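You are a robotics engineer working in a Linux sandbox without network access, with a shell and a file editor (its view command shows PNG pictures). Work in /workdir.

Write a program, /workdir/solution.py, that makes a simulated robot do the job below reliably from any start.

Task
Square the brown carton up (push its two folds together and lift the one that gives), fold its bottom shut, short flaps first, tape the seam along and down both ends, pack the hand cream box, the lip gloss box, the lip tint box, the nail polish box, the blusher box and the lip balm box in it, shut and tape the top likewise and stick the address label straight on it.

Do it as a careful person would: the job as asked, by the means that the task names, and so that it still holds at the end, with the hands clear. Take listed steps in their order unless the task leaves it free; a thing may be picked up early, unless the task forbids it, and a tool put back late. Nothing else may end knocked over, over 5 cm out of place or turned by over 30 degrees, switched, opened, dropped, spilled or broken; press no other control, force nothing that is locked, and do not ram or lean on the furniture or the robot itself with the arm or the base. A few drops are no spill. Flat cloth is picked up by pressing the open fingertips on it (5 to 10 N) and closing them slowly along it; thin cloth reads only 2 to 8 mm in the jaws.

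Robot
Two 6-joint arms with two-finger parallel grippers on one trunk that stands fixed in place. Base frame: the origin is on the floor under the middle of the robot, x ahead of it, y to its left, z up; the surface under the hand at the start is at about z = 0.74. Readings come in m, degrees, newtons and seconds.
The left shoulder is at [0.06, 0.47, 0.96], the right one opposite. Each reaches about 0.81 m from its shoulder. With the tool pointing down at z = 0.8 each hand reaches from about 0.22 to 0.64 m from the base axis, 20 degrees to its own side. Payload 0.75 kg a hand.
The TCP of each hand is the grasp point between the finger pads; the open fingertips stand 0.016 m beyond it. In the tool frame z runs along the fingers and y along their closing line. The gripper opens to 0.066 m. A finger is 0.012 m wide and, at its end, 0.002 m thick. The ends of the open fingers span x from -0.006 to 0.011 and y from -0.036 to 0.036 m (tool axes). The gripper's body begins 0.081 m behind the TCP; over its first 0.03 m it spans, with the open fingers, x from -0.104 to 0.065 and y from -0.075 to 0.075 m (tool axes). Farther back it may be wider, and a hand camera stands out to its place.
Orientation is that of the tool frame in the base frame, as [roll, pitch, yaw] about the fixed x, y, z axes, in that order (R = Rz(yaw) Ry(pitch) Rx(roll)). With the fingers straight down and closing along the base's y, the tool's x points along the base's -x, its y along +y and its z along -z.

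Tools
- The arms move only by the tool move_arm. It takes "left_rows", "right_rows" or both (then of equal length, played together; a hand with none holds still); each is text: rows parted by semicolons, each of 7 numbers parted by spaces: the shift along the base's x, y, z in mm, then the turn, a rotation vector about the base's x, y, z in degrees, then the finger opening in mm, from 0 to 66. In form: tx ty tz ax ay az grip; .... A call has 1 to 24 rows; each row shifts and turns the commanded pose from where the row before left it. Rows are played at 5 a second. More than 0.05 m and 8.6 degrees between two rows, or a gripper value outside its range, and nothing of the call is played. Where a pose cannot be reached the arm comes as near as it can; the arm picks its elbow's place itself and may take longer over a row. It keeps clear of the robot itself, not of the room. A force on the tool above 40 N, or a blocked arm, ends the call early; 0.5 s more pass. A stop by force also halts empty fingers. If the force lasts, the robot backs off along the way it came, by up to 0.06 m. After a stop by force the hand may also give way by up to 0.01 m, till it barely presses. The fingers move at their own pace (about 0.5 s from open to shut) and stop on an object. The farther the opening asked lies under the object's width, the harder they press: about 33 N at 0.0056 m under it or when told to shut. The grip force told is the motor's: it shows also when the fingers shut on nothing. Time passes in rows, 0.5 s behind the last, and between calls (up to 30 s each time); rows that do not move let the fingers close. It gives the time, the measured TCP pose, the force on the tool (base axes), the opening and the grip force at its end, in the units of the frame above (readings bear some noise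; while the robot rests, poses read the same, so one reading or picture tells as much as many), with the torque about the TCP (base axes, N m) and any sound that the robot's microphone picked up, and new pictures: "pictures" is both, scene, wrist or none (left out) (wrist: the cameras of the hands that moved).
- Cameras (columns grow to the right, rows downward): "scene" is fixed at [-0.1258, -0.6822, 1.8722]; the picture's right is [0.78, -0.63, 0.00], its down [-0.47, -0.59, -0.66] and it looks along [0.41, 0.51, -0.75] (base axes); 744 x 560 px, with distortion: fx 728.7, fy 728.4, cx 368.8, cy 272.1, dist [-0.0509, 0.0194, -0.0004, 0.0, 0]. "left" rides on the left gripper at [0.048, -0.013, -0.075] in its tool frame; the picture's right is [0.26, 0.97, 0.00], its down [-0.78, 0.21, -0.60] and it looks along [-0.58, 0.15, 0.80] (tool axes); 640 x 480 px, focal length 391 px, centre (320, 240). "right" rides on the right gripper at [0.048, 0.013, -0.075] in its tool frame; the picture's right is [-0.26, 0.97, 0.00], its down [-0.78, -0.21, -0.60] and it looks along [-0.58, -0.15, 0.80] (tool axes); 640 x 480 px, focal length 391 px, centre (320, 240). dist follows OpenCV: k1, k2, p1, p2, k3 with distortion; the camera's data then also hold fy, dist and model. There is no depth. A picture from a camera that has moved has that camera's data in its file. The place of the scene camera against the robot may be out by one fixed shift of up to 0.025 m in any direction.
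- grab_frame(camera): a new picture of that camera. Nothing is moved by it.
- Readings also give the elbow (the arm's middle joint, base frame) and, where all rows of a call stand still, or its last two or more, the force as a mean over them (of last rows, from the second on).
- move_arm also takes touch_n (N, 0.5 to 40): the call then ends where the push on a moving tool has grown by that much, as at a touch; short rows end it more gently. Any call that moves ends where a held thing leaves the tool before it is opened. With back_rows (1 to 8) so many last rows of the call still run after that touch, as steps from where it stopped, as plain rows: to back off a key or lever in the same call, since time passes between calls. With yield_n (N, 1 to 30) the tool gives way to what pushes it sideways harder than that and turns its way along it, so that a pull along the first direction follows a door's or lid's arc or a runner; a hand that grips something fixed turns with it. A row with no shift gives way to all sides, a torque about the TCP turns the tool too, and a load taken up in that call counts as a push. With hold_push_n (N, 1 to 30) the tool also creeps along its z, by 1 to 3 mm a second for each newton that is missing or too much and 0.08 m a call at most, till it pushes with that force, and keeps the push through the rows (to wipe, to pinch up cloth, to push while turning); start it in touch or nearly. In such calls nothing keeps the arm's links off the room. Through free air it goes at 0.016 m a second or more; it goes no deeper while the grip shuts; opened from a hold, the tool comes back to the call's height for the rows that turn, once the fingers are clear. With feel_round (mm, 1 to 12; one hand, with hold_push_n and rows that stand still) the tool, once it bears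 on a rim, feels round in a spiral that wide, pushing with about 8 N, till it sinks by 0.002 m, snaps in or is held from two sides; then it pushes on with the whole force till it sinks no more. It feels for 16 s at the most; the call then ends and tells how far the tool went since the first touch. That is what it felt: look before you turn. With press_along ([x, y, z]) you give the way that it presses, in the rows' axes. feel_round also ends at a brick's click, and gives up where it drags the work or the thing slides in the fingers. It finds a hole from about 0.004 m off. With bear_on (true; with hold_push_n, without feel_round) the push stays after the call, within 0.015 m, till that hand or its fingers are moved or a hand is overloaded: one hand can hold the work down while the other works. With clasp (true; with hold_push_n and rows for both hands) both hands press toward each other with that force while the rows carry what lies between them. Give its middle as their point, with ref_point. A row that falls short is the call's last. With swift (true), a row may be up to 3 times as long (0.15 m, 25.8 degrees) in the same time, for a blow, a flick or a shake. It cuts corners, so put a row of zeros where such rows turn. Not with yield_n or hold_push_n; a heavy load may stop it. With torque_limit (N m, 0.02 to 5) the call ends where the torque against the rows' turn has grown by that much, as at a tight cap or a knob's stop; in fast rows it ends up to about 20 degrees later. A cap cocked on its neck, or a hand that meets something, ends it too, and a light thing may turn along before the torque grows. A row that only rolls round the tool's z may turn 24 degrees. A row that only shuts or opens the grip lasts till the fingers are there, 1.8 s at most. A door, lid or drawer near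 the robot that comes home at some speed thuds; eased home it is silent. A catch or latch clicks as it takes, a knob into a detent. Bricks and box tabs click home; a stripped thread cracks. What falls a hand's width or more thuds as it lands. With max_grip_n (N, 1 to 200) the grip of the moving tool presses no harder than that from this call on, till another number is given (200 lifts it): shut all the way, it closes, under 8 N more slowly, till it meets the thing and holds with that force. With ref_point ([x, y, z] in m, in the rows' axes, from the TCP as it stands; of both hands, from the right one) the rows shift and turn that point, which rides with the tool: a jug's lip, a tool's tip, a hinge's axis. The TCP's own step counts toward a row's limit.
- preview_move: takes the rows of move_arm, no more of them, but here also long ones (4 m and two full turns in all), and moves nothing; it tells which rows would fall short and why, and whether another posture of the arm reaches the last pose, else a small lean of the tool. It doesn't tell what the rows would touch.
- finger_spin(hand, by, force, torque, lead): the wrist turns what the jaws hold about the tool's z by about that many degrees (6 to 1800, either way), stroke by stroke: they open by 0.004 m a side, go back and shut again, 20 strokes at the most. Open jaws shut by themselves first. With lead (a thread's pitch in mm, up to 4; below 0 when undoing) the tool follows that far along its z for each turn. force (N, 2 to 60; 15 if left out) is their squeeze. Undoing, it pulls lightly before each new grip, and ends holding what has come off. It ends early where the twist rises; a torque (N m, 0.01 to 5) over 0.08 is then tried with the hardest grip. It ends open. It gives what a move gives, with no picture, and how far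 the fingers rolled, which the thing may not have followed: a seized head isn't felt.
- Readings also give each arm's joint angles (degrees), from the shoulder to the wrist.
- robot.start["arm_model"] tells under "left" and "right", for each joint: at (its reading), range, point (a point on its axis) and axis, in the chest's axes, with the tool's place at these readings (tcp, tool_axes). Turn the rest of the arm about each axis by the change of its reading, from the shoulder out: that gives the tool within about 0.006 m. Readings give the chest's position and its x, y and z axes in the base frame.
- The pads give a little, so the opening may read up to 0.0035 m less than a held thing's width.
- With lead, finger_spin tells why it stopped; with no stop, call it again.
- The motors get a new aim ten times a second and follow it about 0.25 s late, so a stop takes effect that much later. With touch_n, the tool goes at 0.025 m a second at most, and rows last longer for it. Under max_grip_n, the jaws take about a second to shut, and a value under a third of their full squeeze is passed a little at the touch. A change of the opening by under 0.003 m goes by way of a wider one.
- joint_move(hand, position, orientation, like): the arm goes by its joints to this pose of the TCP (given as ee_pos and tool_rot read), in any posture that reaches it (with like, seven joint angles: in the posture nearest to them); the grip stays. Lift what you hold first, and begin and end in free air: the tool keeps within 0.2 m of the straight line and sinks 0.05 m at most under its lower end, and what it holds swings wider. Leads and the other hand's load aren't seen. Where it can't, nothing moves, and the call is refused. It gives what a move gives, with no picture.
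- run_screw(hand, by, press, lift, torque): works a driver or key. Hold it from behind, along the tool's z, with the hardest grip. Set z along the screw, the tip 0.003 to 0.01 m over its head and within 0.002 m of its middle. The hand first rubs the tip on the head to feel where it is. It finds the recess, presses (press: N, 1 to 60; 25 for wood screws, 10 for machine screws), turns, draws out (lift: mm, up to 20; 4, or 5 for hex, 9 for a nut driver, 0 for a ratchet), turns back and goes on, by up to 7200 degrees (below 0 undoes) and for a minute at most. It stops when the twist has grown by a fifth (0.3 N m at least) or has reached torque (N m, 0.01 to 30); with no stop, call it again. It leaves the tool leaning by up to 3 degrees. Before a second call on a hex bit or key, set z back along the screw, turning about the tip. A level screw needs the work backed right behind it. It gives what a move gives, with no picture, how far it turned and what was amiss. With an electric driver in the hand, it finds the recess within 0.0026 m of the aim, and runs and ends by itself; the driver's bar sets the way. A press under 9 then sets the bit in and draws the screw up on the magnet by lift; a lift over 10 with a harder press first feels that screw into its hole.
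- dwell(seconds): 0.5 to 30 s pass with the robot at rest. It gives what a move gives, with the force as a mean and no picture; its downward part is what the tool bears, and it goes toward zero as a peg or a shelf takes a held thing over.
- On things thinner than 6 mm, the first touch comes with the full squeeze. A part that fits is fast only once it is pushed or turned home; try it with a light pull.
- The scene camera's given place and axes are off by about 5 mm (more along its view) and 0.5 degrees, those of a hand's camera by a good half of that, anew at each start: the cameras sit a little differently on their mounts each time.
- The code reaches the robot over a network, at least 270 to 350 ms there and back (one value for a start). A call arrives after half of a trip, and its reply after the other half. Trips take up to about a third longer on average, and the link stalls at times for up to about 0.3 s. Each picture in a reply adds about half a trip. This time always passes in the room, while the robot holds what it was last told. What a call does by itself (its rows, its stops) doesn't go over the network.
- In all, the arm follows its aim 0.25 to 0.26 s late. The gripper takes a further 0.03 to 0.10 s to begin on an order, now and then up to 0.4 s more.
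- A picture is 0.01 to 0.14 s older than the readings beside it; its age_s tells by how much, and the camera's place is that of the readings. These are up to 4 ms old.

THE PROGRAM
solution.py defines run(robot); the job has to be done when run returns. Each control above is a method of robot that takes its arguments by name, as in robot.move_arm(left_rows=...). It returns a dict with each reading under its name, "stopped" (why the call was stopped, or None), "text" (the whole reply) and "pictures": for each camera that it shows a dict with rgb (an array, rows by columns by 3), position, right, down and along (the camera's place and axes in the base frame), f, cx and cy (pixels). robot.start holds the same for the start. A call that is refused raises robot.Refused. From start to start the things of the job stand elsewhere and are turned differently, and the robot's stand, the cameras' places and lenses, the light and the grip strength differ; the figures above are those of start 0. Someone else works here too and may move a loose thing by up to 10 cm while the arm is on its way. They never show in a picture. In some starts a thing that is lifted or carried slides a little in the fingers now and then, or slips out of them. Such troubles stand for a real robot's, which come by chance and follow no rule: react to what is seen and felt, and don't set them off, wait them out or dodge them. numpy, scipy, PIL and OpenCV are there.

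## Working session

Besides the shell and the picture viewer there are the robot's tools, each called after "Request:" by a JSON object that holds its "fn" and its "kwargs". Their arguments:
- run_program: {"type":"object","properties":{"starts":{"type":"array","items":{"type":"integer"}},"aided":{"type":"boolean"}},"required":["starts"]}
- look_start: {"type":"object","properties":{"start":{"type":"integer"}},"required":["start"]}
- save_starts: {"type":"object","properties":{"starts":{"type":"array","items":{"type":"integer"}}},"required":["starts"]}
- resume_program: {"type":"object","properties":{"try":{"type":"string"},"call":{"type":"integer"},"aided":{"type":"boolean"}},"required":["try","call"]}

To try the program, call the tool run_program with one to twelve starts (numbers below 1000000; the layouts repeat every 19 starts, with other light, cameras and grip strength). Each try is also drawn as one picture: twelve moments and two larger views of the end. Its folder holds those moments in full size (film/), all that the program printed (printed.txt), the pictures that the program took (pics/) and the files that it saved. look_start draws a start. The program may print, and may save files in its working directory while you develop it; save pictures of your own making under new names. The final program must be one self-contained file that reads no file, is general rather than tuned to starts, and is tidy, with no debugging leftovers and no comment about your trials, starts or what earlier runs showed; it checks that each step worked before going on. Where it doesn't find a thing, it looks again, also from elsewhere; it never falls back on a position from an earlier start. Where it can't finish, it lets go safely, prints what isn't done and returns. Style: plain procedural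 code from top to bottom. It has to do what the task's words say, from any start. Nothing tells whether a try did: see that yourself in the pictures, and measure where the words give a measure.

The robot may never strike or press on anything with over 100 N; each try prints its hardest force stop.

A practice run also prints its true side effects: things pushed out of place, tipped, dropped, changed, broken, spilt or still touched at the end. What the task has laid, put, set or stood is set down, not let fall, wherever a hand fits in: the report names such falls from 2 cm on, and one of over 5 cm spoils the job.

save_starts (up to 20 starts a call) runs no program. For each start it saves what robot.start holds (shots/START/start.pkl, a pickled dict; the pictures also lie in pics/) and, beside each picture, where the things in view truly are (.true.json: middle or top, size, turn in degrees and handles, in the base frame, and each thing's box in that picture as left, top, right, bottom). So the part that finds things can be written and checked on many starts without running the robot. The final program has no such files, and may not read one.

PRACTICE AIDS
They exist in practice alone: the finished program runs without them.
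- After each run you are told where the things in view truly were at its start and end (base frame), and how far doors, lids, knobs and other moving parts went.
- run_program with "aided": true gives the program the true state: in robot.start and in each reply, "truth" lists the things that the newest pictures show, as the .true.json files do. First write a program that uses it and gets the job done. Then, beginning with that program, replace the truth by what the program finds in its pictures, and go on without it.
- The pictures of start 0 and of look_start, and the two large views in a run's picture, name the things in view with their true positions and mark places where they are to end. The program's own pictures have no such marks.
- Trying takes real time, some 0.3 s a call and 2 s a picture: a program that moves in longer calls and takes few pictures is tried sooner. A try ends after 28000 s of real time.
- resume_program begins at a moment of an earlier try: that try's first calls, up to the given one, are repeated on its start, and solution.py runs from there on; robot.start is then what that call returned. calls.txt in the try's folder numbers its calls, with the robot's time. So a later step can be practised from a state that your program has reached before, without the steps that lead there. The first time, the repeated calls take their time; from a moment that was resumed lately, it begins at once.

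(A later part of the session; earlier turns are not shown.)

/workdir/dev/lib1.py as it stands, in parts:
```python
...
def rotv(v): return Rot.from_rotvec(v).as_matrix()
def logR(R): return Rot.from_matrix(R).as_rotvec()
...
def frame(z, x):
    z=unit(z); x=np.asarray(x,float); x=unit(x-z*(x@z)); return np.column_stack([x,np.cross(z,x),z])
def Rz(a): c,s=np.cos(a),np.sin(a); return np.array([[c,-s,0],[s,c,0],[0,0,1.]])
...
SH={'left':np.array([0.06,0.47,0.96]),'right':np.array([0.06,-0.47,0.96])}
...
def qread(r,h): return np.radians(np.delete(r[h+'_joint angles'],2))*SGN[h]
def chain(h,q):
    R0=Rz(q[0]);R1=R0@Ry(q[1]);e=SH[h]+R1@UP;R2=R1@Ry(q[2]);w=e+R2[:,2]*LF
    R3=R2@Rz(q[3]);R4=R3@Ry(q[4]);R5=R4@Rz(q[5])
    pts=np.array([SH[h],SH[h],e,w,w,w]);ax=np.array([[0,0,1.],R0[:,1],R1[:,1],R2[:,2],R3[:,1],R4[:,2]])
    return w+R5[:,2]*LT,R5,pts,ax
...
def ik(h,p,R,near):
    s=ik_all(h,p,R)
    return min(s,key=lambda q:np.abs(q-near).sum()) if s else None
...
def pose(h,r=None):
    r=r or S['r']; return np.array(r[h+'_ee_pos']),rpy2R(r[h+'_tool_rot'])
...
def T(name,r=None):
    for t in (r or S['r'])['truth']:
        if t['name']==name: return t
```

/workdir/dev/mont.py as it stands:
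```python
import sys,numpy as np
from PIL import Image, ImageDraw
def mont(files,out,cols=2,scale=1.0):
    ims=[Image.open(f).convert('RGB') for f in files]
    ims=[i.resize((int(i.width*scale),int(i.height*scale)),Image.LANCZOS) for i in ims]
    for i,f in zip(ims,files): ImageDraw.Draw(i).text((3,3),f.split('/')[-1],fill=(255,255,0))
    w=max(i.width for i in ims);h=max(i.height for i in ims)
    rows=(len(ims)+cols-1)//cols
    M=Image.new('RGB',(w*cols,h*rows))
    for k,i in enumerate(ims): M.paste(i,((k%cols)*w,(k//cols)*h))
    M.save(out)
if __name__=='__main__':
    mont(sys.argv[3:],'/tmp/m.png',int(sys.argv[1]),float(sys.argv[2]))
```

Request:
{"fn": "run_program", "kwargs": {"starts": [11,2], "aided": true}}

```text
start 11: the program ran to its end; ended at 111 s after 31 calls; force stops 0; side effects: none; picture: runs/005_start11/film.png
truly, at the start (base frame, m): brown carton middle [0.466, 0.104, 0.742], turned -91.0 degrees; hand cream box middle [0.587, 0.385, 0.762], turned -92.0 degrees; brown carton inside top [0.424, 0.105, 0.813], turned -91.0 degrees; lip gloss box middle [0.589, 0.46, 0.758], turned -92.0 degrees; lip tint box middle [0.445, 0.313, 0.759], turned -92.0 degrees; nail polish box middle [0.585, 0.31, 0.762], turned -92.0 degrees; blusher box middle [0.447, 0.388, 0.757], turned -92.0 degrees; lip balm box middle [0.449, 0.463, 0.758], turned -92.0 degrees; address label middle [0.441, -0.398, 0.82], turned -84.0 degrees; brown carton back bottom flap middle [0.379, -0.034, 0.751], turned to 0.0 degrees (shut 90.0, open 0.0); brown carton front bottom flap middle [0.382, 0.106, 0.742], turned to 0.0 degrees (shut 90.0, open 0.0); brown carton right bottom flap middle [0.382, -0.064, 0.744], turned to -0.0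 degrees (shut 90.0, open 0.0); brown carton left bottom flap middle [0.387, 0.136, 0.748], turned to 0.0 degrees (shut 90.0, open 0.0); brown carton back wall middle [0.463, -0.036, 0.751], turned to 178.0 degrees (shut 90.0, open 0.0); brown carton right wall middle [0.462, -0.067, 0.744], turned to 2.0 degrees (shut 90.0, open 0.0); brown carton left wall middle [0.467, 0.134, 0.748], turned to 2.0 degrees (shut 90.0, open 0.0)
truly, at the end (base frame, m): hand cream box middle [0.587, 0.385, 0.762], turned -92.0 degrees; brown carton inside top [0.424, 0.105, 0.813], turned -91.0 degrees; lip gloss box middle [0.589, 0.46, 0.758], turned -92.0 degrees; lip tint box middle [0.445, 0.313, 0.759], turned -92.0 degrees; nail polish box middle [0.585, 0.31, 0.762], turned -92.0 degrees; blusher box middle [0.447, 0.388, 0.757], turned -92.0 degrees; lip balm box middle [0.449, 0.463, 0.758], turned -92.0 degrees; address label middle [0.441, -0.398, 0.82], turned -84.0 degrees; label feeder middle [0.466, -0.396, 0.782], turned -84.0 degrees; white tool tray middle [0.478, -0.324, 0.746], turned -84.0 degrees; white goods tray middle [0.517, 0.386, 0.746], turned -92.0 degrees; red tape gun middle [0.462, -0.255, 0.774], turned 6.0 degrees; brown carton left bottom flap middle [0.387, 0.136, 0.748], turned to 0.0 degrees (shut 90.0, open 0.0); brown carton left wall middle [0.467, 0.134, 0.748], turned to 2.0 degrees (shut 90.0, open 0.0); brown carton front bottom flap middle [0.382, 0.106, 0.742], turned to 0.0 degrees (shut 90.0, open 0.0)
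truly, parts that move: brown carton back bottom flap turns from 90 (shut) to 0 (open) degrees: 0 at the start, 0 to 0 on the way, 0 at the end; brown carton front bottom flap turns from 90 (shut) to 0 (open) degrees: 0 at the start, 0 to 0 on the way, 0 at the end; brown carton right bottom flap turns from 90 (shut) to 0 (open) degrees: -0 at the start, -0 to -0 on the way, -0 at the end; brown carton left bottom flap turns from 90 (shut) to 0 (open) degrees: 0 at the start, 0 to 0 on the way, 0 at the end; brown carton back wall turns from 90 (shut) to 0 (open) degrees: 178 at the start, 178 to 178 on the way, 178 at the end; brown carton right wall turns from 90 (shut) to 0 (open) degrees: 2 at the start, 2 to 2 on the way, 2 at the end; brown carton left wall turns from 90 (shut) to 0 (open) degrees: 2 at the start, 2 to 2 on the way, 2 at the end; brown carton back top flap turns from 90 (shut) to 0 (open) degrees: 0 at the start, 0 to 0 on the way, 0 at the end

start 2: the program ran to its end; ended at 104 s after 31 calls; force stops 0; side effects: none; picture: runs/005_start2/film.png
truly, at the start (base frame, m): brown carton middle [0.419, 0.042, 0.742], turned -94.0 degrees; hand cream box middle [0.518, 0.3, 0.762], turned -88.0 degrees; brown carton inside top [0.377, 0.045, 0.813], turned -94.0 degrees; lip gloss box middle [0.516, 0.375, 0.758], turned -88.0 degrees; lip tint box middle [0.38, 0.221, 0.759], turned -88.0 degrees; nail polish box middle [0.52, 0.225, 0.762], turned -88.0 degrees; blusher box middle [0.378, 0.296, 0.757], turned -88.0 degrees; lip balm box middle [0.376, 0.371, 0.758], turned -88.0 degrees; address label middle [0.409, -0.494, 0.82], turned -93.0 degrees; brown carton back bottom flap middle [0.326, -0.092,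 0.751], turned to 0.0 degrees (shut 90.0, open 0.0); brown carton back wall middle [0.409, -0.098, 0.751], turned to 178.0 degrees (shut 90.0, open 0.0); brown carton front bottom flap middle [0.335, 0.048, 0.742], turned to 0.0 degrees (shut 90.0, open 0.0); brown carton left bottom flap middle [0.341, 0.077, 0.748], turned to 0.0 degrees (shut 90.0, open 0.0); brown carton right bottom flap middle [0.328, -0.122, 0.744], turned to -0.0 degrees (shut 90.0, open 0.0); brown carton left wall middle [0.421, 0.072, 0.748], turned to 2.0 degrees (shut 90.0, open 0.0); brown carton back top flap middle [0.493, -0.103, 0.751], turned to 0.0 degrees (shut 90.0, open 0.0)
truly, at the end (base frame, m): brown carton middle [0.419, 0.042, 0.742], turned -94.0 degrees; hand cream box middle [0.518, 0.3, 0.762], turned -88.0 degrees; brown carton inside top [0.377, 0.045, 0.813], turned -94.0 degrees; lip tint box middle [0.38, 0.221, 0.759], turned -88.0 degrees; nail polish box middle [0.52, 0.225, 0.762], turned -88.0 degrees; blusher box middle [0.378, 0.296, 0.757], turned -88.0 degrees; lip balm box middle [0.376, 0.371, 0.758], turned -88.0 degrees; address label middle [0.409, -0.494, 0.82], turned -93.0 degrees; label feeder middle [0.435, -0.495, 0.782], turned -93.0 degrees; red tape gun middle [0.452, -0.355, 0.774], turned -3.0 degrees; white tool tray middle [0.457, -0.426, 0.746], turned -93.0 degrees; white goods tray middle [0.448, 0.298, 0.746], turned -88.0 degrees; brown carton right bottom flap middle [0.328, -0.122, 0.744], turned to -0.0 degrees (shut 90.0, open 0.0); brown carton right wall middle [0.407, -0.128, 0.744], turned to 2.0 degrees (shut 90.0, open 0.0); brown carton back bottom flap middle [0.326, -0.092, 0.751], turned to 0.0 degrees (shut 90.0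, open 0.0); brown carton back wall middle [0.409, -0.098, 0.751], turned to 178.0 degrees (shut 90.0, open 0.0)
truly, parts that move: brown carton back bottom flap turns from 90 (shut) to 0 (open) degrees: 0 at the start, 0 to 0 on the way, 0 at the end; brown carton back wall turns from 90 (shut) to 0 (open) degrees: 178 at the start, 178 to 178 on the way, 178 at the end; brown carton front bottom flap turns from 90 (shut) to 0 (open) degrees: 0 at the start, 0 to 0 on the way, 0 at the end; brown carton left bottom flap turns from 90 (shut) to 0 (open) degrees: 0 at the start, 0 to 0 on the way, 0 at the end; brown carton right bottom flap turns from 90 (shut) to 0 (open) degrees: -0 at the start, -0 to -0 on the way, -0 at the end; brown carton left wall turns from 90 (shut) to 0 (open) degrees: 2 at the start, 2 to 2 on the way, 2 at the end; brown carton back top flap turns from 90 (shut) to 0 (open) degrees: 0 at the start, 0 to 0 on the way, 0 at the end; brown carton right wall turns from 90 (shut) to 0 (open) degrees: 2 at the start, 2 to 2 on the way, 2 at the end
```

```bash
cd /workdir; ls -d runs/*; ls -la --time-style=full-iso runs/00[56]*/{solution.py,log.pkl,film.png}; python3 dev/mont.py 5 0.6 $(ls runs/005*/pics/*.png | tail -n +4 | head -20)
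```

```text
runs/002_start1
runs/003_start0
runs/004_start0
runs/005_start11
runs/005_start2
-rw-r--r-- 1 agent agent  1293178 1970-01-01 00:00:00.000000000 +0000 runs/005_start11/film.png
-rw-r--r-- 1 agent agent 27195322 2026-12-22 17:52:48.718780786 +0000 runs/005_start11/log.pkl
-rw-r--r-- 1 agent agent     7089 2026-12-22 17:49:51.345469257 +0000 runs/005_start11/solution.py
-rw-r--r-- 1 agent agent  1166736 1970-01-01 00:00:00.000000000 +0000 runs/005_start2/film.png
-rw-r--r-- 1 agent agent 27195259 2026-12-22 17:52:41.838781095 +0000 runs/005_start2/log.pkl
-rw-r--r-- 1 agent agent     7089 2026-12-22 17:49:51.624391066 +0000 runs/005_start2/solution.py
```

View /tmp/m.png

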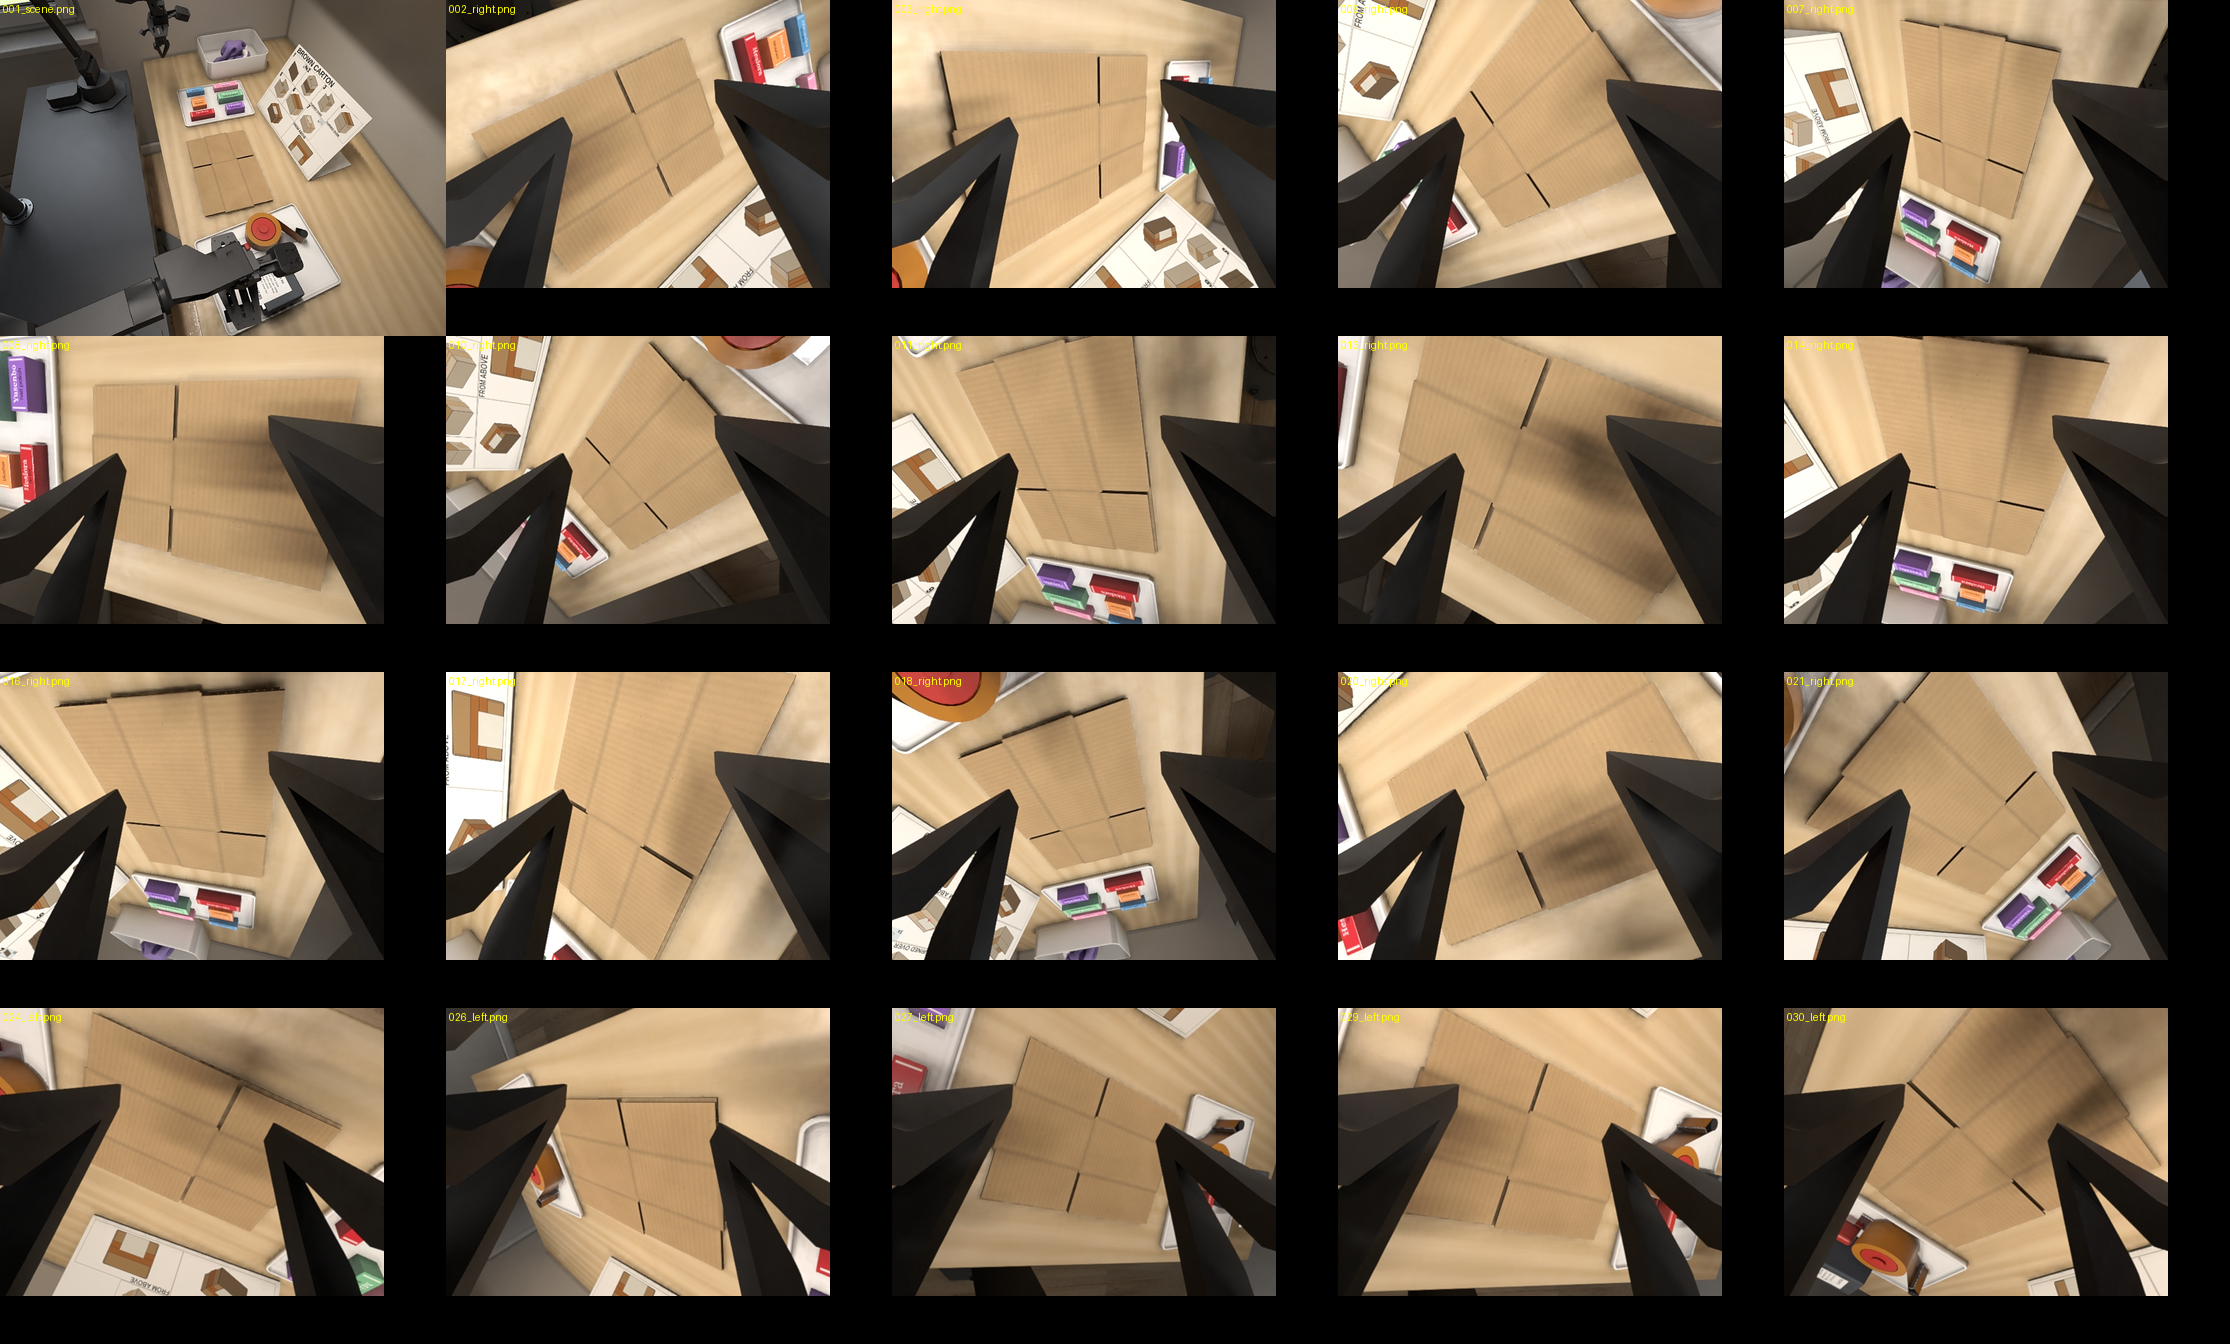

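```bash
cd /workdir/dev; cat > fit1.py <<'E'
from lib1 import *
X=[];Y=[];D=[]
for run in ('005_start11','005_start2'):
    L=pickle.load(open(f'../runs/{run}/log.pkl','rb'))
    for a,b in zip(L,L[1:]):
        for h in SH:
            if np.allclose(a['cmd'][h][0],b['cmd'][h][0]): continue
            q=qread(b['r'],h); qp=ik(h,*pose(h,b['r']),q); qc=ik(h,*b['cmd'][h],q); q0=ik(h,*a['cmd'][h],qread(a['r'],h))
            p,R,pts,ax=chain(h,qc)
            J=np.cross(ax,-pts)
            def tq(pt,n): 
                t=-np.cross(ax,pt-pts)[:,2]; t[n:]=0; return t
            e=pts[2];w=pts[3]
            X.append([tq(e,2),tq(w,3),tq(p,6),tq(p+R[:,0]*0.1,6)-tq(p,6)]); Y.append(np.degrees(q-qc)); D.append(qc-q0)
            if len(X)<5: print(np.degrees(qp-q))
X=np.array(X);Y=np.array(Y);D=np.array(D)
for j in range(6):
    A=np.column_stack([X[:,:,j],np.tanh(D[:,j]/0.03),D[:,j]])
    c=np.linalg.lstsq(A,Y[:,j],rcond=1e-6)[0]; print(j,c,'res',np.std(A@c-Y[:,j]),'raw',np.std(Y[:,j]))
E
python3 fit1.py
cat > vis.py <<'E'
from lib1 import *
import cv2
def proj(c,P):
    d=np.asarray(P)-c['position']; x=d@c['right'];y=d@c['down'];z=d@c['along']; x=x/z;y=y/z
    if 'dist' in c:
        k1,k2,p1,p2,k3=c['dist']; r=x*x+y*y; s=1+k1*r+k2*r*r+k3*r**3
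        x,y=x*s+2*p1*x*y+p2*(r+2*x*x),y*s+p1*(r+2*y*y)+2*p2*x*y
    return np.stack([c['cx']+c['f']*x,c['cy']+c.get('fy',c['f'])*y],-1)
def draw(im,c,segs,col=(0,255,0),s=1):
    for a,b in segs:
        if min((np.array([a,b])-c['position'])@c['along'])<0.01: continue
        u=(proj(c,np.linspace(a,b,5))+0.5)*s-0.5
        cv2.polylines(im,[np.round(u*16).astype(np.int32)],False,col,1,cv2.LINE_AA,4)
E
cat > ov1.py <<'E'
from vis import *
L=pickle.load(open('../runs/005_start11/log.pkl','rb'))
ims=[]
for k in (2,6,13,16):
    r=L[k]['r']; c=list(r['pictures'].values())[0]; t=T('brown carton',r); a=np.radians(-91.6)
    W=lambda x,y,z:np.array([0.466,0.104,0.74])+Rz(a)@[x,y,z]
    segs=[(W(.04,y,.0125),W(.24,y,.0125)) for y in(-.12,.12,-.048,.048)]+[(W(.04,y,.0125),W(-.1,y,.007)) for y in(-.116,.116)]+[(W(x,-.12,z),W(x,.12,z)) for x,z in((.04,.0125),(.24,.0125),(-.1,.007))]
    im=c['rgb'].copy(); draw(im,c,segs); ims.append(im)
cv2.imwrite('/tmp/m.png',np.vstack([np.hstack(ims[:2]),np.hstack(ims[2:])])[...,::-1])
E
python3 ov1.py
```

```text
[ 0.0447 -0.0155 -0.1014 -0.0523 -0.0169  0.1274]
[ 0.0038  0.0184  0.0196  0.033  -0.1146 -0.0034]
[ 0.0027  0.0723 -0.0331 -0.0356  0.0414  0.1208]
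[ 0.0343 -0.0566  0.0726 -0.0069 -0.1107  0.0039]
0 [ 0.      0.     -0.      0.     -0.1251  0.3686] res 0.3527914277686772 raw 0.3586553741730447
1 [-2.1209 11.4664 -7.6265 13.1626 -0.7841 -0.0383] res 0.48419444728090794 raw 0.8751797583454529
2 [  0.     -12.8918   6.5107 -19.2021  -0.1737  -0.5655] res 1.184376712596046 raw 1.4563179736813068
3 [ 0.     -0.     -4.7901 19.0556 -0.4739 -0.6072] res 1.123551916374879 raw 1.6340962940376722
4 [  0.      -0.      27.3279 -11.7197  -1.3642   2.2055] res 1.4497361050349875 raw 1.6781185376432701
5 [  0.      -0.       0.     -24.9055   0.1018   0.058 ] res 1.4589599309581918 raw 1.7349759129484392
```

View /tmp/m.png

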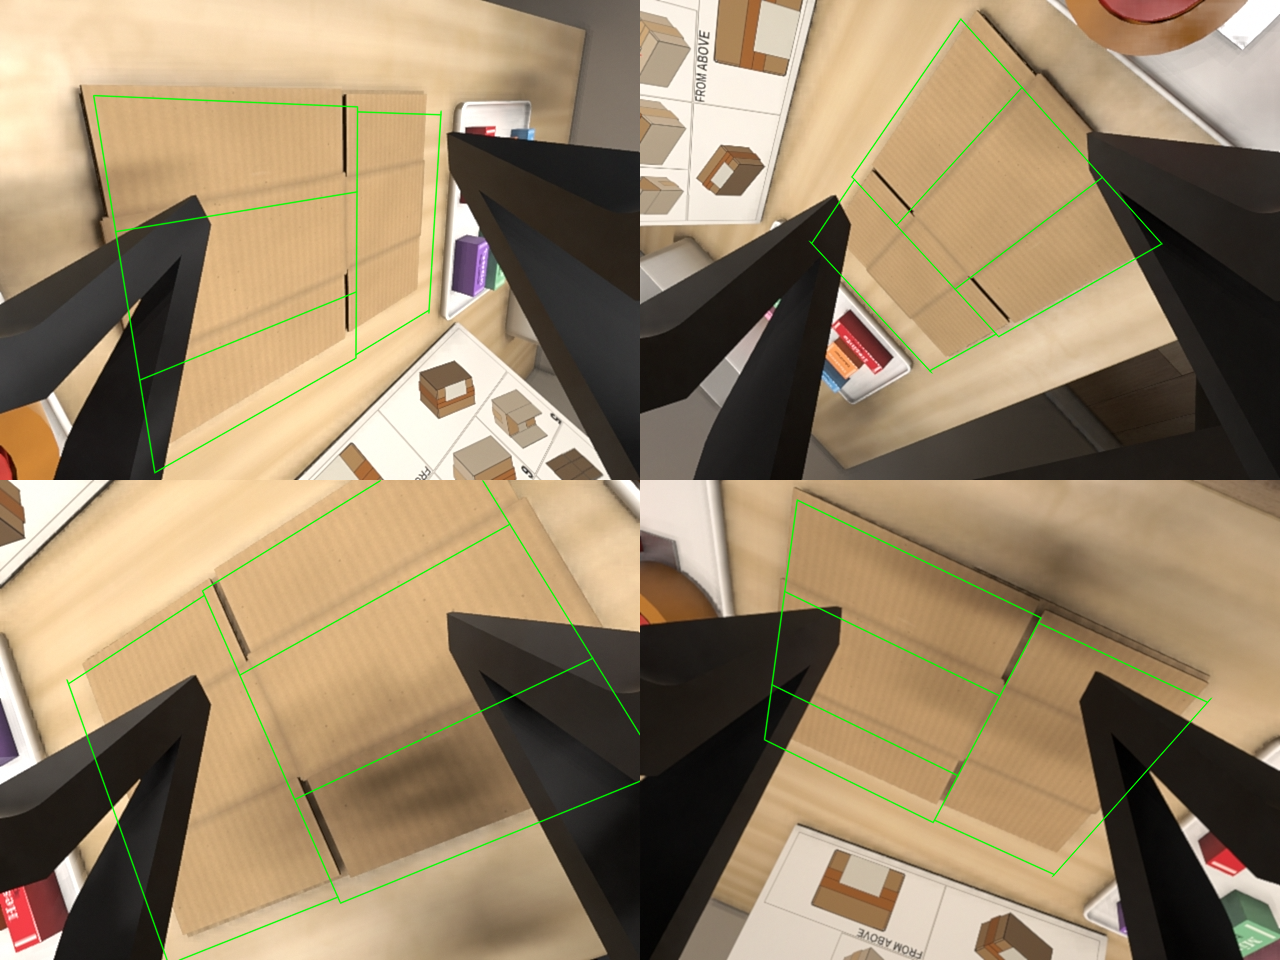

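```bash
cd /workdir/dev; cat > fit1b.py <<'E'
from lib1 import *
for run in ('005_start11',):
    L=pickle.load(open(f'../runs/{run}/log.pkl','rb'))
    for a,b in zip(L,L[1:]):
        for h in SH:
            if np.allclose(a['cmd'][h][0],b['cmd'][h][0]): continue
            q=qread(b['r'],h); qc=ik(h,*b['cmd'][h],q); q0=ik(h,*a['cmd'][h],qread(a['r'],h))
            print(h[0],np.degrees(qc).round(0),np.degrees(qc-q0).round(0),np.degrees(q-qc).round(1),round(b['r']['time_s']-a['r']['time_s'],1))
E
python3 fit1b.py
```

```text
r [42. 29. 68. 35. 76. 41.] [ 31.  45. -46.  35.  -5.  30.] [ 0.2 -0.5  0.6  0.1  0.   0.5] 3.4
r [ 28.  24.  95.  50.  69. -16.] [-13.  -6.  28.  15.  -7. -56.] [-0.3  1.  -0.5  0.6  1.1  0.8] 2.2
r [ 47.  13.  98. -25.  39. -87.] [ 18. -10.   3. -75. -30. -72.] [-0.   1.8 -2.5  2.3  4.4 -2.3] 5.5
r [ 60.   5. 104. -31.  61. -35.] [14. -8.  6. -5. 23. 53.] [-0.7  1.1 -2.2  2.4  2.  -3.1] 2.4
r [  47.   35.   66.  -10.   47. -142.] [ -14.   29.  -38.   21.  -15. -108.] [ 0.3  1.1 -2.7 -0.6  4.7  0.3] 3.7
r [ 39.   9.  95. -11.  48. -98.] [ -7. -26.  29.  -2.   1.  44.] [ 0.3  1.8 -2.6  0.8  3.5 -1.3] 2.6
r [ 63.  20.  90. -26.  67. -16.] [ 24.  12.  -5. -14.  19.  82.] [-0.4 -0.6 -0.5  2.2  1.2 -2.4] 3.0
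r [  45.   54.   39.    4.   60. -169.] [ -18.   33.  -51.   29.   -7. -154.] [ 0.2  2.  -4.3 -1.7  4.9  1.1] 4.8
r [ 46.  21.  89.  -9.  56. -58.] [  0. -33.  50. -12.  -5. 112.] [-0.3  1.8 -2.4  1.6  3.6 -1.8] 4.4
r [ 49.  13. 108. -12.  41. -39.] [  3.  -9.  18.  -4. -15.  19.] [-1.   0.8 -1.5  3.2  2.8 -3.6] 1.6
r [ 71.  42.  67. -46.  81. -33.] [ 22.  30. -41. -34.  40.   6.] [-0.1 -0.4 -0.6  2.   1.4 -2.4] 2.6
r [ 36.  11.  93.   7.  71. -51.] [-35. -31.  26.  53. -10. -18.] [-0.5  1.6 -2.1  0.9  3.  -0.9] 3.1
r [ 64.  43.  62. -46.  68. -83.] [ 28.  32. -31. -53.  -3. -32.] [-0.   1.1 -2.8  1.8  3.4 -2.5] 3.8
r [ 35.  35.  60.  20.  93. -29.] [-29.  -7.  -1.  66.  26.  54.] [-0.5  2.1 -1.8  1.   1.9  0.1] 4.7
r [ 10. -15. 114.  -0.  81.  10.] [-24. -51.  54. -20. -12.  39.] [-0.5  0.4 -1.8  1.3  1.8 -0.9] 3.1
l [-54.  20.  81. -13.  67. -55.] [-44.  36. -33. -13. -14. -45.] [-0.3 -0.3  0.9  1.1 -0.1 -0.6] 3.4
l [-14.   9. 121. -52.  66.  46.] [ 40. -11.  41. -39.  -2. 101.] [ 0.   0.1  0.4  0.  -0.3 -0.8] 2.9
l [-32.  -2. 111.   6.  29. 130.] [-18. -11. -11.  58. -37.  84.] [ 0.5  1.7 -1.  -2.2  2.8  2.2] 5.6
l [-40.  12. 101.  17.  31. 115.] [ -7.  14.  -9.  11.   2. -15.] [ 0.3  0.3 -0.8 -2.3  1.9  2.5] 1.9
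l [-33.  25.  88. -19.  70.  35.] [  6.  13. -14. -36.  38. -80.] [-0.  -0.3  0.5 -0.2  0.1  0. ] 4.7
l [-65.  53.  37.  15. 107. -25.] [-32.  28. -51.  34.  37. -60.] [-0.1 -1.3  2.9 -0.1 -1.7  0.3] 3.0
l [-46.  -5. 132.  67.  23.  38.] [ 19. -58.  96.  52. -83.  63.] [ 0.4  0.4 -1.  -6.1  0.   6.8] 4.7
l [-36.  20.  87. -27.  76.  -3.] [ 11.  25. -46. -94.  52. -41.] [-0.1 -0.4  0.6  0.3 -0.2 -0.2] 5.6
l [-35.  30.  58. -21. 104.   1.] [  1.  10. -28.   6.  29.   4.] [ 0.1 -0.4  0.7 -0.3 -0.3 -0.7] 1.8
l [-58.  30.  76.  -4.  62. -65.] [-23.  -0.  18.  17. -42. -66.] [-0.1 -0.1 -0.   0.8  0.6 -0.5] 3.2
l [ -37.   31.   86.  -46.   33. -113.] [ 21.   2.  10. -42. -29. -48.] [-0.3  0.  -1.1  4.1  1.5 -3.8] 4.2
l [ -44.   30.   69.  -14.   48. -142.] [ -7.  -2. -17.  32.  15. -30.] [-0.   1.7 -1.   1.2  2.  -1.5] 1.9
l [-30.  34.  70. -37.  87.  -8.] [ 14.   5.   1. -23.  38. 134.] [-0.1 -0.6  0.5  0.5 -0.5 -0.7] 4.6
l [ -43.   42.   45.  -15.   68. -139.] [ -13.    8.  -26.   21.  -19. -131.] [-0.1  1.7 -3.2  1.   3.5 -0.8] 4.5
l [-10. -15. 114.   0.  81. -10.] [ 32. -58.  69.  15.  14. 129.] [-0.5  0.2 -0.2 -0.2  0.1 -0.3] 4.3
```

```bash
cd /workdir/dev; cat > fit1c.py <<'E'
from lib1 import *
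for run in ('005_start11','005_start2'):
    L=pickle.load(open(f'../runs/{run}/log.pkl','rb'))
    print(pickle.load(open(f'../shots/{run.split("start")[1]}/start.pkl','rb'))['right_tool_rot'])
    for a,b in zip(L,L[1:]):
        for h in SH:
            if np.allclose(a['cmd'][h][0],b['cmd'][h][0]) or (h=='left' and run[-1]=='2'): continue
            p,R=pose(h,b['r']); c=b['cmd'][h]; w=np.degrees(logR(R@c[1].T))
            print(h[0],((p-c[0])*1000).round(1),w.round(1),(R.T@w).round(1),b['r'][h+'_ft_force'],b['r'][h+'_torque'])
E
python3 fit1c.py
```

```text
[-179.0, -0.4, -179.8]
r [-3.6  0.5  2.2] [-0.1  0.3 -0.2] [0.  0.1 0.3] [-8.5, -8.7, -1.7] [-0.28, 0.13, 0.19]
r [-0.1  0.1 -3. ] [ 0.   2.  -0.5] [-0.8  1.   1.6] [12.7, 5.6, -2.5] [-0.08, 0.18, 0.25]
r [-1.  -1.8 -8.2] [-2.6  3.  -0.8] [-3.9 -1.2 -0.2] [4.3, 4.9, -3.6] [-0.16, 0.24, -0.18]
r [0.8 1.5 0.4] [-1.   2.2  0.4] [-2.2 -0.1 -0.9] [7.2, 10.0, -1.4] [0.32, -0.03, 0.14]
r [-1.8 -3.  -0.9] [-2.5  1.6 -0.6] [-2.3 -2.1 -0.1] [-10.3, -10.4, 0.5] [-0.31, 0.14, -0.07]
r [-0.4  3.  -4.8] [-1.7  2.4  0.5] [-2.6 -1.1 -0.8] [9.2, 7.4, -0.7] [0.28, -0.16, 0.03]
r [-4.1 -1.3  4.5] [0.  2.  0.5] [-2.  -0.2 -0.7] [-6.5, -10.2, -1.7] [0.33, -0.01, 0.09]
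r [-1.  -3.8 -1.6] [-2.8  0.9 -0.5] [-1.9 -2.3 -0. ] [-14.7, -15.7, -0.6] [-0.34, 0.18, 0.0]
r [-1.3 -0.1 -4.8] [-1.4  2.8  0.4] [-3.1  0.4 -0.5] [10.3, 9.8, -0.9] [-0.14, 0.27, -0.05]
r [-0.2 -2.7 -2.1] [-0.8  2.7  0.3] [-2.8  0.5 -0.2] [8.3, 9.4, -1.4] [-0.2, 0.21, -0.05]
r [-3.5 -2.1  3.1] [-0.9  2.2  0. ] [-2.  -0.5 -1.2] [-5.1, -14.0, -0.1] [0.28, 0.13, 0.18]
r [ 0.3  0.2 -1.4] [-0.7  2.5  0.5] [-2.4  0.9 -0.1] [10.4, 7.2, 1.7] [-0.29, 0.22, 0.03]
r [-2.4 -1.6  0.4] [-1.7  1.8 -1. ] [-2.3 -1.1 -0.7] [-6.7, -13.7, 1.1] [-0.08, 0.14, -0.13]
r [ 1.3 -0.2 -6.7] [-0.3  2.1 -0. ] [-1.8  1.1  0.5] [15.7, 10.9, -1.0] [0.09, -0.33, -0.1]
r [1.8 2.7 7.3] [1.2 0.6 0.2] [-1.2  0.6 -0.2] [8.4, 1.1, 4.4] [0.04, 0.33, 0.01]
l [-1.9  3.5 -4.1] [ 1.2 -0.4  0.1] [-1.1 -0.6 -0. ] [-7.7, 9.0, -0.2] [0.08, -0.06, -0.05]
l [-1.5  0.7 -2.5] [0.4 0.9 0.8] [-0.1  0.1 -1.3] [9.7, -2.9, -4.3] [0.19, -0.18, 0.11]
l [ -0.7   1.6 -13.1] [ 1.3  3.4 -0.2] [ 2.  -3.  -0.1] [1.5, -0.7, -4.6] [0.05, 0.22, 0.04]
l [-1.4  1.3 -2.2] [ 0.7  1.7 -0.3] [ 0.9 -1.6  0.2] [-7.4, 6.8, -1.7] [-0.24, -0.16, -0.01]
l [-3.   0.6 -0.4] [-0.   0.4  0.1] [ 0.4  0.1 -0.2] [-6.7, 2.5, 0.5] [0.03, -0.15, -0.03]
l [-1.7  1.8 -2.2] [-0.1  0.1 -0.8] [ 0.  -0.3  0.8] [-3.3, 5.5, 0.0] [-0.04, 0.07, -0.03]
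l [-0.  -1.2 -2.5] [ 0.8  1.8 -0.5] [ 1.5 -1.2  0.6] [5.8, -7.9, -3.0] [0.18, -0.06, 0.15]
l [-1.7  1.4 -0.9] [ 0.4 -0.2  0.1] [-0.4 -0.1 -0.2] [-8.2, 5.3, -0.7] [-0.06, -0.26, 0.05]
l [-1.6  0.5  0.4] [-0.   0.4  0.8] [ 0.4 -0.  -0.8] [-12.3, 7.9, -4.6] [-0.22, -0.14, 0.12]
l [-0.1  2.3  0.4] [ 0.8 -0.3  0.2] [-0.7 -0.5 -0.1] [2.2, -3.4, 3.6] [0.21, 0.22, 0.0]
l [-1.5  0.3  0.7] [ 1.7  0.6 -0.3] [-0.2 -1.8  0.2] [-2.0, 0.9, 2.8] [0.08, -0.02, -0.1]
l [ -0.2   2.8 -15. ] [2.3 1.9 0.7] [-0.7 -2.8 -0.9] [-2.7, 2.6, -4.4] [-0.2, -0.14, 0.08]
l [-0.   1.1  0.9] [ 0.5 -0.3  0.8] [-0.4 -0.6 -0.7] [-6.1, 2.9, 0.7] [0.0, -0.24, 0.13]
l [-0.2  2.4 -3.9] [ 2.1  1.2 -0.1] [-0.8 -2.3 -0.2] [-13.7, 12.7, -4.3] [0.09, 0.18, -0.07]
l [ 0.3 -3.2  0. ] [-0.2  0.  -0.1] [0.2 0.  0.1] [7.9, -0.8, 1.7] [-0.1, -0.05, -0.02]
[-179.1, -0.5, -179.8]
r [-1.6 -2.4  4.4] [-0.3 -0.  -0.6] [ 0.1 -0.3  0.5] [-7.5, -6.5, -0.2] [-0.2, 0.1, 0.16]
r [-0.3 -1.3  1.8] [ 0.3  1.3 -0.4] [-0.8  0.5  1. ] [10.3, 3.9, -1.9] [-0.07, 0.13, 0.24]
r [ 0.9 -1.2 -0. ] [-1.4  2.6 -0.6] [-2.7 -1.3  0.2] [6.4, 5.5, -0.6] [-0.05, 0.17, -0.09]
r [-1.  -1.4  4.4] [-0.3  1.8 -0.2] [-1.8 -0.3 -0.2] [-13.7, -14.6, -4.1] [0.13, -0.26, 0.0]
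r [ 3.2  0.5 -5.1] [-0.1  2.1 -1.1] [-1.6  0.7  1.6] [8.2, 3.8, -3.8] [-0.06, -0.27, -0.17]
r [-2.1  0.2 -2. ] [ 0.   2.7 -0.9] [-2.1  0.4  1.9] [9.2, 2.4, -4.1] [0.06, 0.15, 0.06]
r [0.2 0.  0.8] [-1.3  3.  -0.4] [-3.  -1.4  0.3] [8.4, 5.4, 1.7] [-0.16, 0.32, -0.07]
r [-3.1 -3.2  1.8] [-2.5  1.  -0.6] [-1.7 -2.1  0.2] [-8.5, -9.7, -0.4] [-0.13, 0.01, 0.02]
r [-1.2  0.6  4.5] [-0.2  2.3 -0.1] [-2.2 -0.6 -0. ] [-14.6, -8.0, -4.7] [0.2, -0.23, 0.0]
r [ 2.1  0.4 -0.7] [ 0.1  1.8 -0.2] [-1.3  0.9  0.9] [13.2, 4.1, -1.0] [-0.17, 0.19, 0.22]
r [-0.2 -0.7 -0.1] [-0.7  2.9 -0.3] [-3.  -0.1  0.4] [8.5, 8.2, -1.8] [-0.16, 0.27, -0.11]
r [ 1.5 -1.1  3.1] [-0.2 -0.4 -0.7] [-0.2 -0.6  0.6] [-13.3, -12.6, -4.9] [0.14, -0.27, -0.18]
r [-0.3 -1.3  2.7] [-0.4  2.3  0.2] [-2.4  0.1  0.1] [7.4, 7.3, -1.7] [-0.19, 0.24, -0.1]
r [-1.  -0.2  0.2] [-0.2  2.7  0.2] [-2.7  0.5  0.3] [0.0, 0.6, -5.3] [0.08, -0.3, -0.02]
r [2.6 2.  6.1] [1.1 0.  0.3] [-1.1  0.  -0.3] [7.6, 1.7, 1.9] [0.08, -0.31, 0.0]
```

```bash
cd /workdir/dev; cat > fit1.py <<'E'
from lib1 import *
from scipy.optimize import least_squares
Dn=frame([0,0,-1],[-1,0,0])
rows=[]
for i,run in enumerate(('005_start11','005_start2')):
    L=pickle.load(open(f'../runs/{run}/log.pkl','rb')); st=pickle.load(open(f'../shots/{run.split("start")[1]}/start.pkl','rb'))
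    for a,b in zip(L,L[1:]):
        for k,h in enumerate(SH):
            if np.allclose(a['cmd'][h][0],b['cmd'][h][0]): continue
            q=qread(b['r'],h); q=ik(h,*pose(h,b['r']),q); qc=ik(h,*b['cmd'][h],q); q0=ik(h,*a['cmd'][h],qread(a['r'],h))
            rows.append((2*i+k,h,q,b['cmd'][h][0],b['cmd'][h][1]@pose(h,st)[1].T@Dn,qc-q0,b['r']))
def feats(h,q):
    p,R,pts,ax=chain(h,q)
    def tq(pt,n):
        t=-np.cross(ax,pt-pts)[:,2]; t[n:]=0; return t
    return np.array([tq(pts[2],2),tq(pts[3],3),tq(p,6),tq(p+R[:,0]*0.1,6)-tq(p,6)])
def res(x,v=False):
    Y=np.array([np.degrees(q-ik(h,p+x[3*i:3*i+3],R,q)) for i,h,q,p,R,d,r in rows]);X=np.array([feats(r[1],r[2]) for r in rows]);D=np.array([r[5] for r in rows])
    o=[]
    for j in range(6):
        A=np.column_stack([X[:,:,j],np.tanh(D[:,j]/0.02)])
        c=np.linalg.lstsq(A,Y[:,j],rcond=1e-6)[0]; o.append(A@c-Y[:,j])
        if v: print(j,c,'res',np.std(o[-1]),'raw',np.std(Y[:,j]))
    return np.concatenate(o)
x=least_squares(res,np.zeros(12),x_scale=0.001,loss='soft_l1',f_scale=0.3).x; print(x*1000); res(x,True)
E
python3 fit1.py
cat >> vis.py <<'E'
from scipy.optimize import least_squares
from scipy.ndimage import map_coordinates
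def moved(c,x):
    R=rotv(x[3:6]); d=dict(c); d['position']=c['position']+x[:3]
    for k in('right','down','along'): d[k]=R@c[k]
    return d
def ortho(c):
    u,_,v=np.linalg.svd(np.column_stack([c['right'],c['down'],c['along']])); M=u@v
    d=dict(c); d['right'],d['down'],d['along']=M.T; return d
E
cat > ov2.py <<'E'
from vis import *
L=pickle.load(open('../runs/005_start11/log.pkl','rb'))
for k,n in ((13,'a'),(16,'b')):
    c=list(L[k]['r']['pictures'].values())[0]
    cv2.imwrite(f'/tmp/{n}.png',cv2.resize(c['rgb'][...,::-1],None,fx=1.7,fy=1.7,interpolation=cv2.INTER_CUBIC))
E
python3 ov2.py; python3 mont.py 2 1 /tmp/a.png /tmp/b.png
```

```text
[ 0.4142  0.3955  7.3972  1.396   0.0866 12.607   0.4915  0.2464  5.5161  1.3477 -0.8309 12.3073]
0 [ 0.      0.      0.      0.     -0.0627] res 0.20110860611828954 raw 0.21010814249920776
1 [ 1.6727  0.2563  1.4618  0.6427 -0.7455] res 0.2724667124126002 raw 0.6550793825382633
2 [ 0.      2.2103 -0.7145 -2.4167 -0.3617] res 0.319995981362392 raw 0.5021982587944182
3 [ 0.      0.      0.697   2.8239 -0.2324] res 0.24596741055175494 raw 0.3964898348958227
4 [ 0.      0.      1.215   4.022  -0.2209] res 0.29490582972499535 raw 0.48029130568187167
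5 [ 0.     -0.     -0.     -1.9705 -0.1206] res 0.2998558422209118 raw 0.32692037381056843
```

View /tmp/m.png

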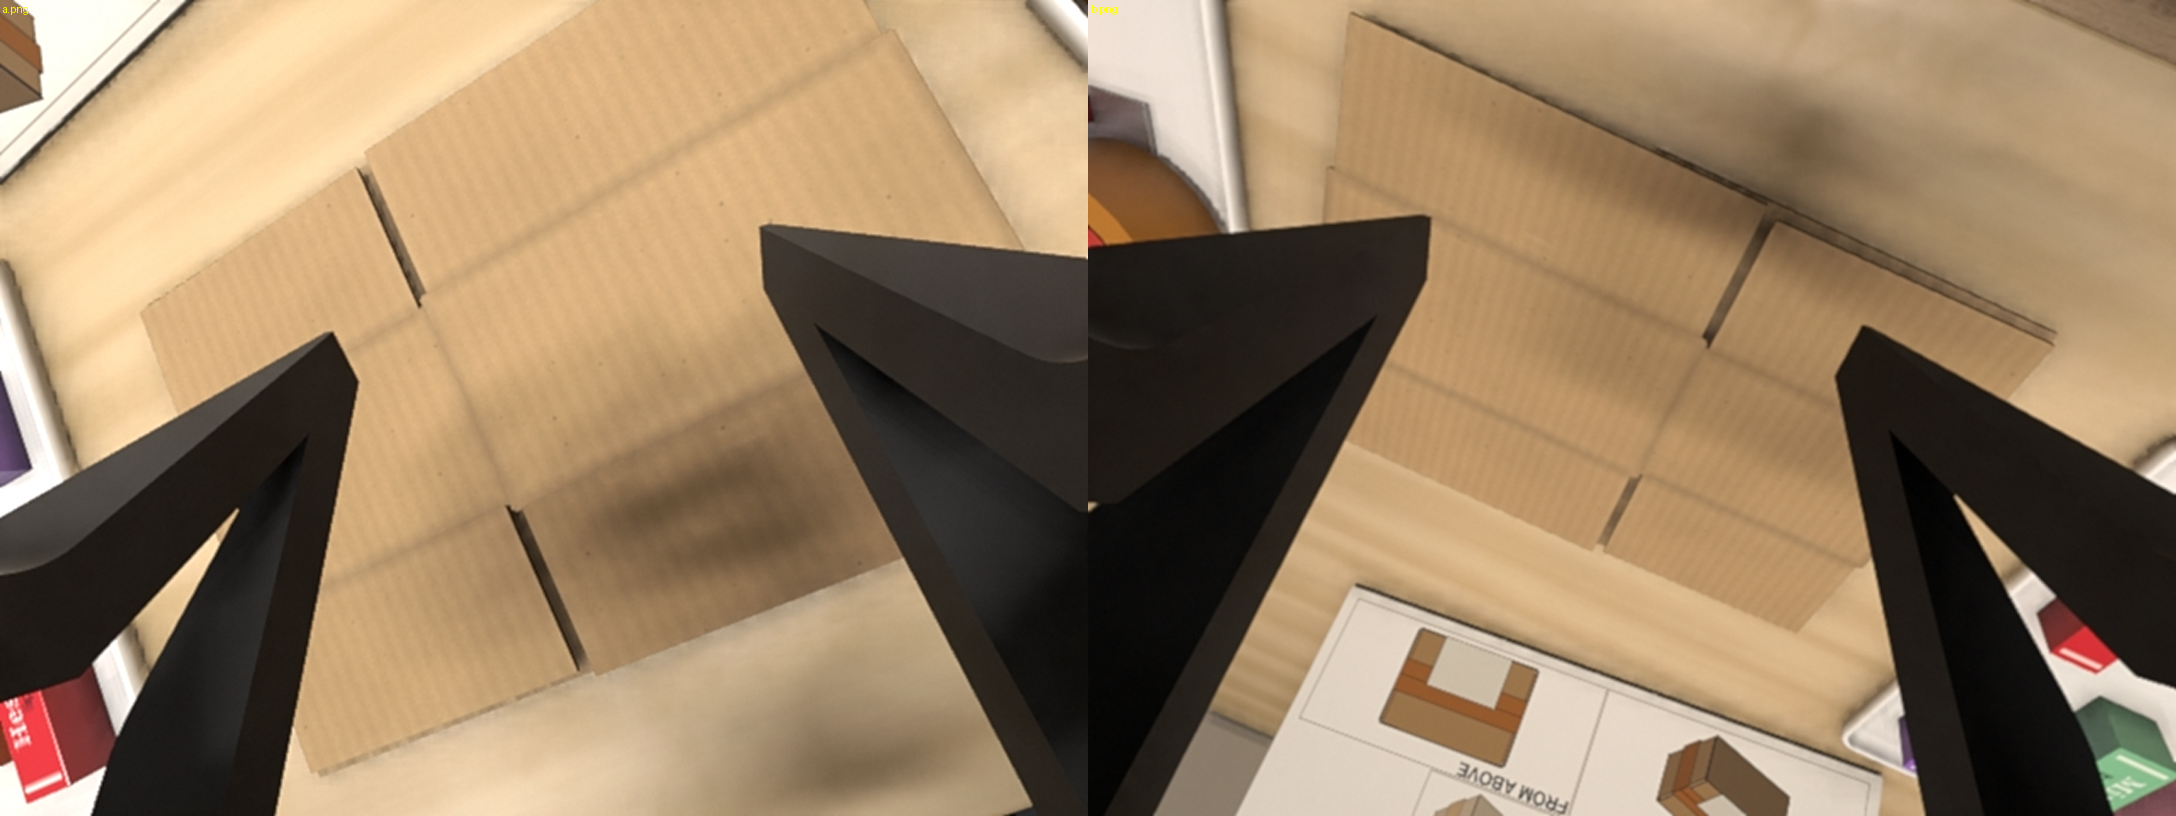

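```bash
cd /workdir/dev; cat > ov3.py <<'E'
from vis import *
L=pickle.load(open('../runs/005_start11/log.pkl','rb'))
cs=[list(L[k]['r']['pictures'].values())[0] for k in (6,13,16)]
for s,c in((1,'right'),(3,'right'),(7,'right'),(4,'scene'),(13,'scene'),(8,'scene')): cs.append(pickle.load(open(f'../shots/{s}/start.pkl','rb'))['pictures'][c])
o=[]
for c in cs:
    f=np.log(cv2.GaussianBlur(c['rgb'].astype(np.float32),(0,0),1.2)+2)
    a=(f[...,0]-f[...,1])-0.3*(f[...,1]-f[...,2]); m=np.median(a[(f[...,0]-f[...,2]>0.3)])
    o.append(cv2.resize(np.clip((a-m)*1500+128,0,255).astype(np.uint8),(560,420)))
cv2.imwrite('/tmp/m.png',np.vstack([np.hstack(o[k:k+3]) for k in(0,3,6)]))
E
python3 ov3.py
```

```text
(no output)
```

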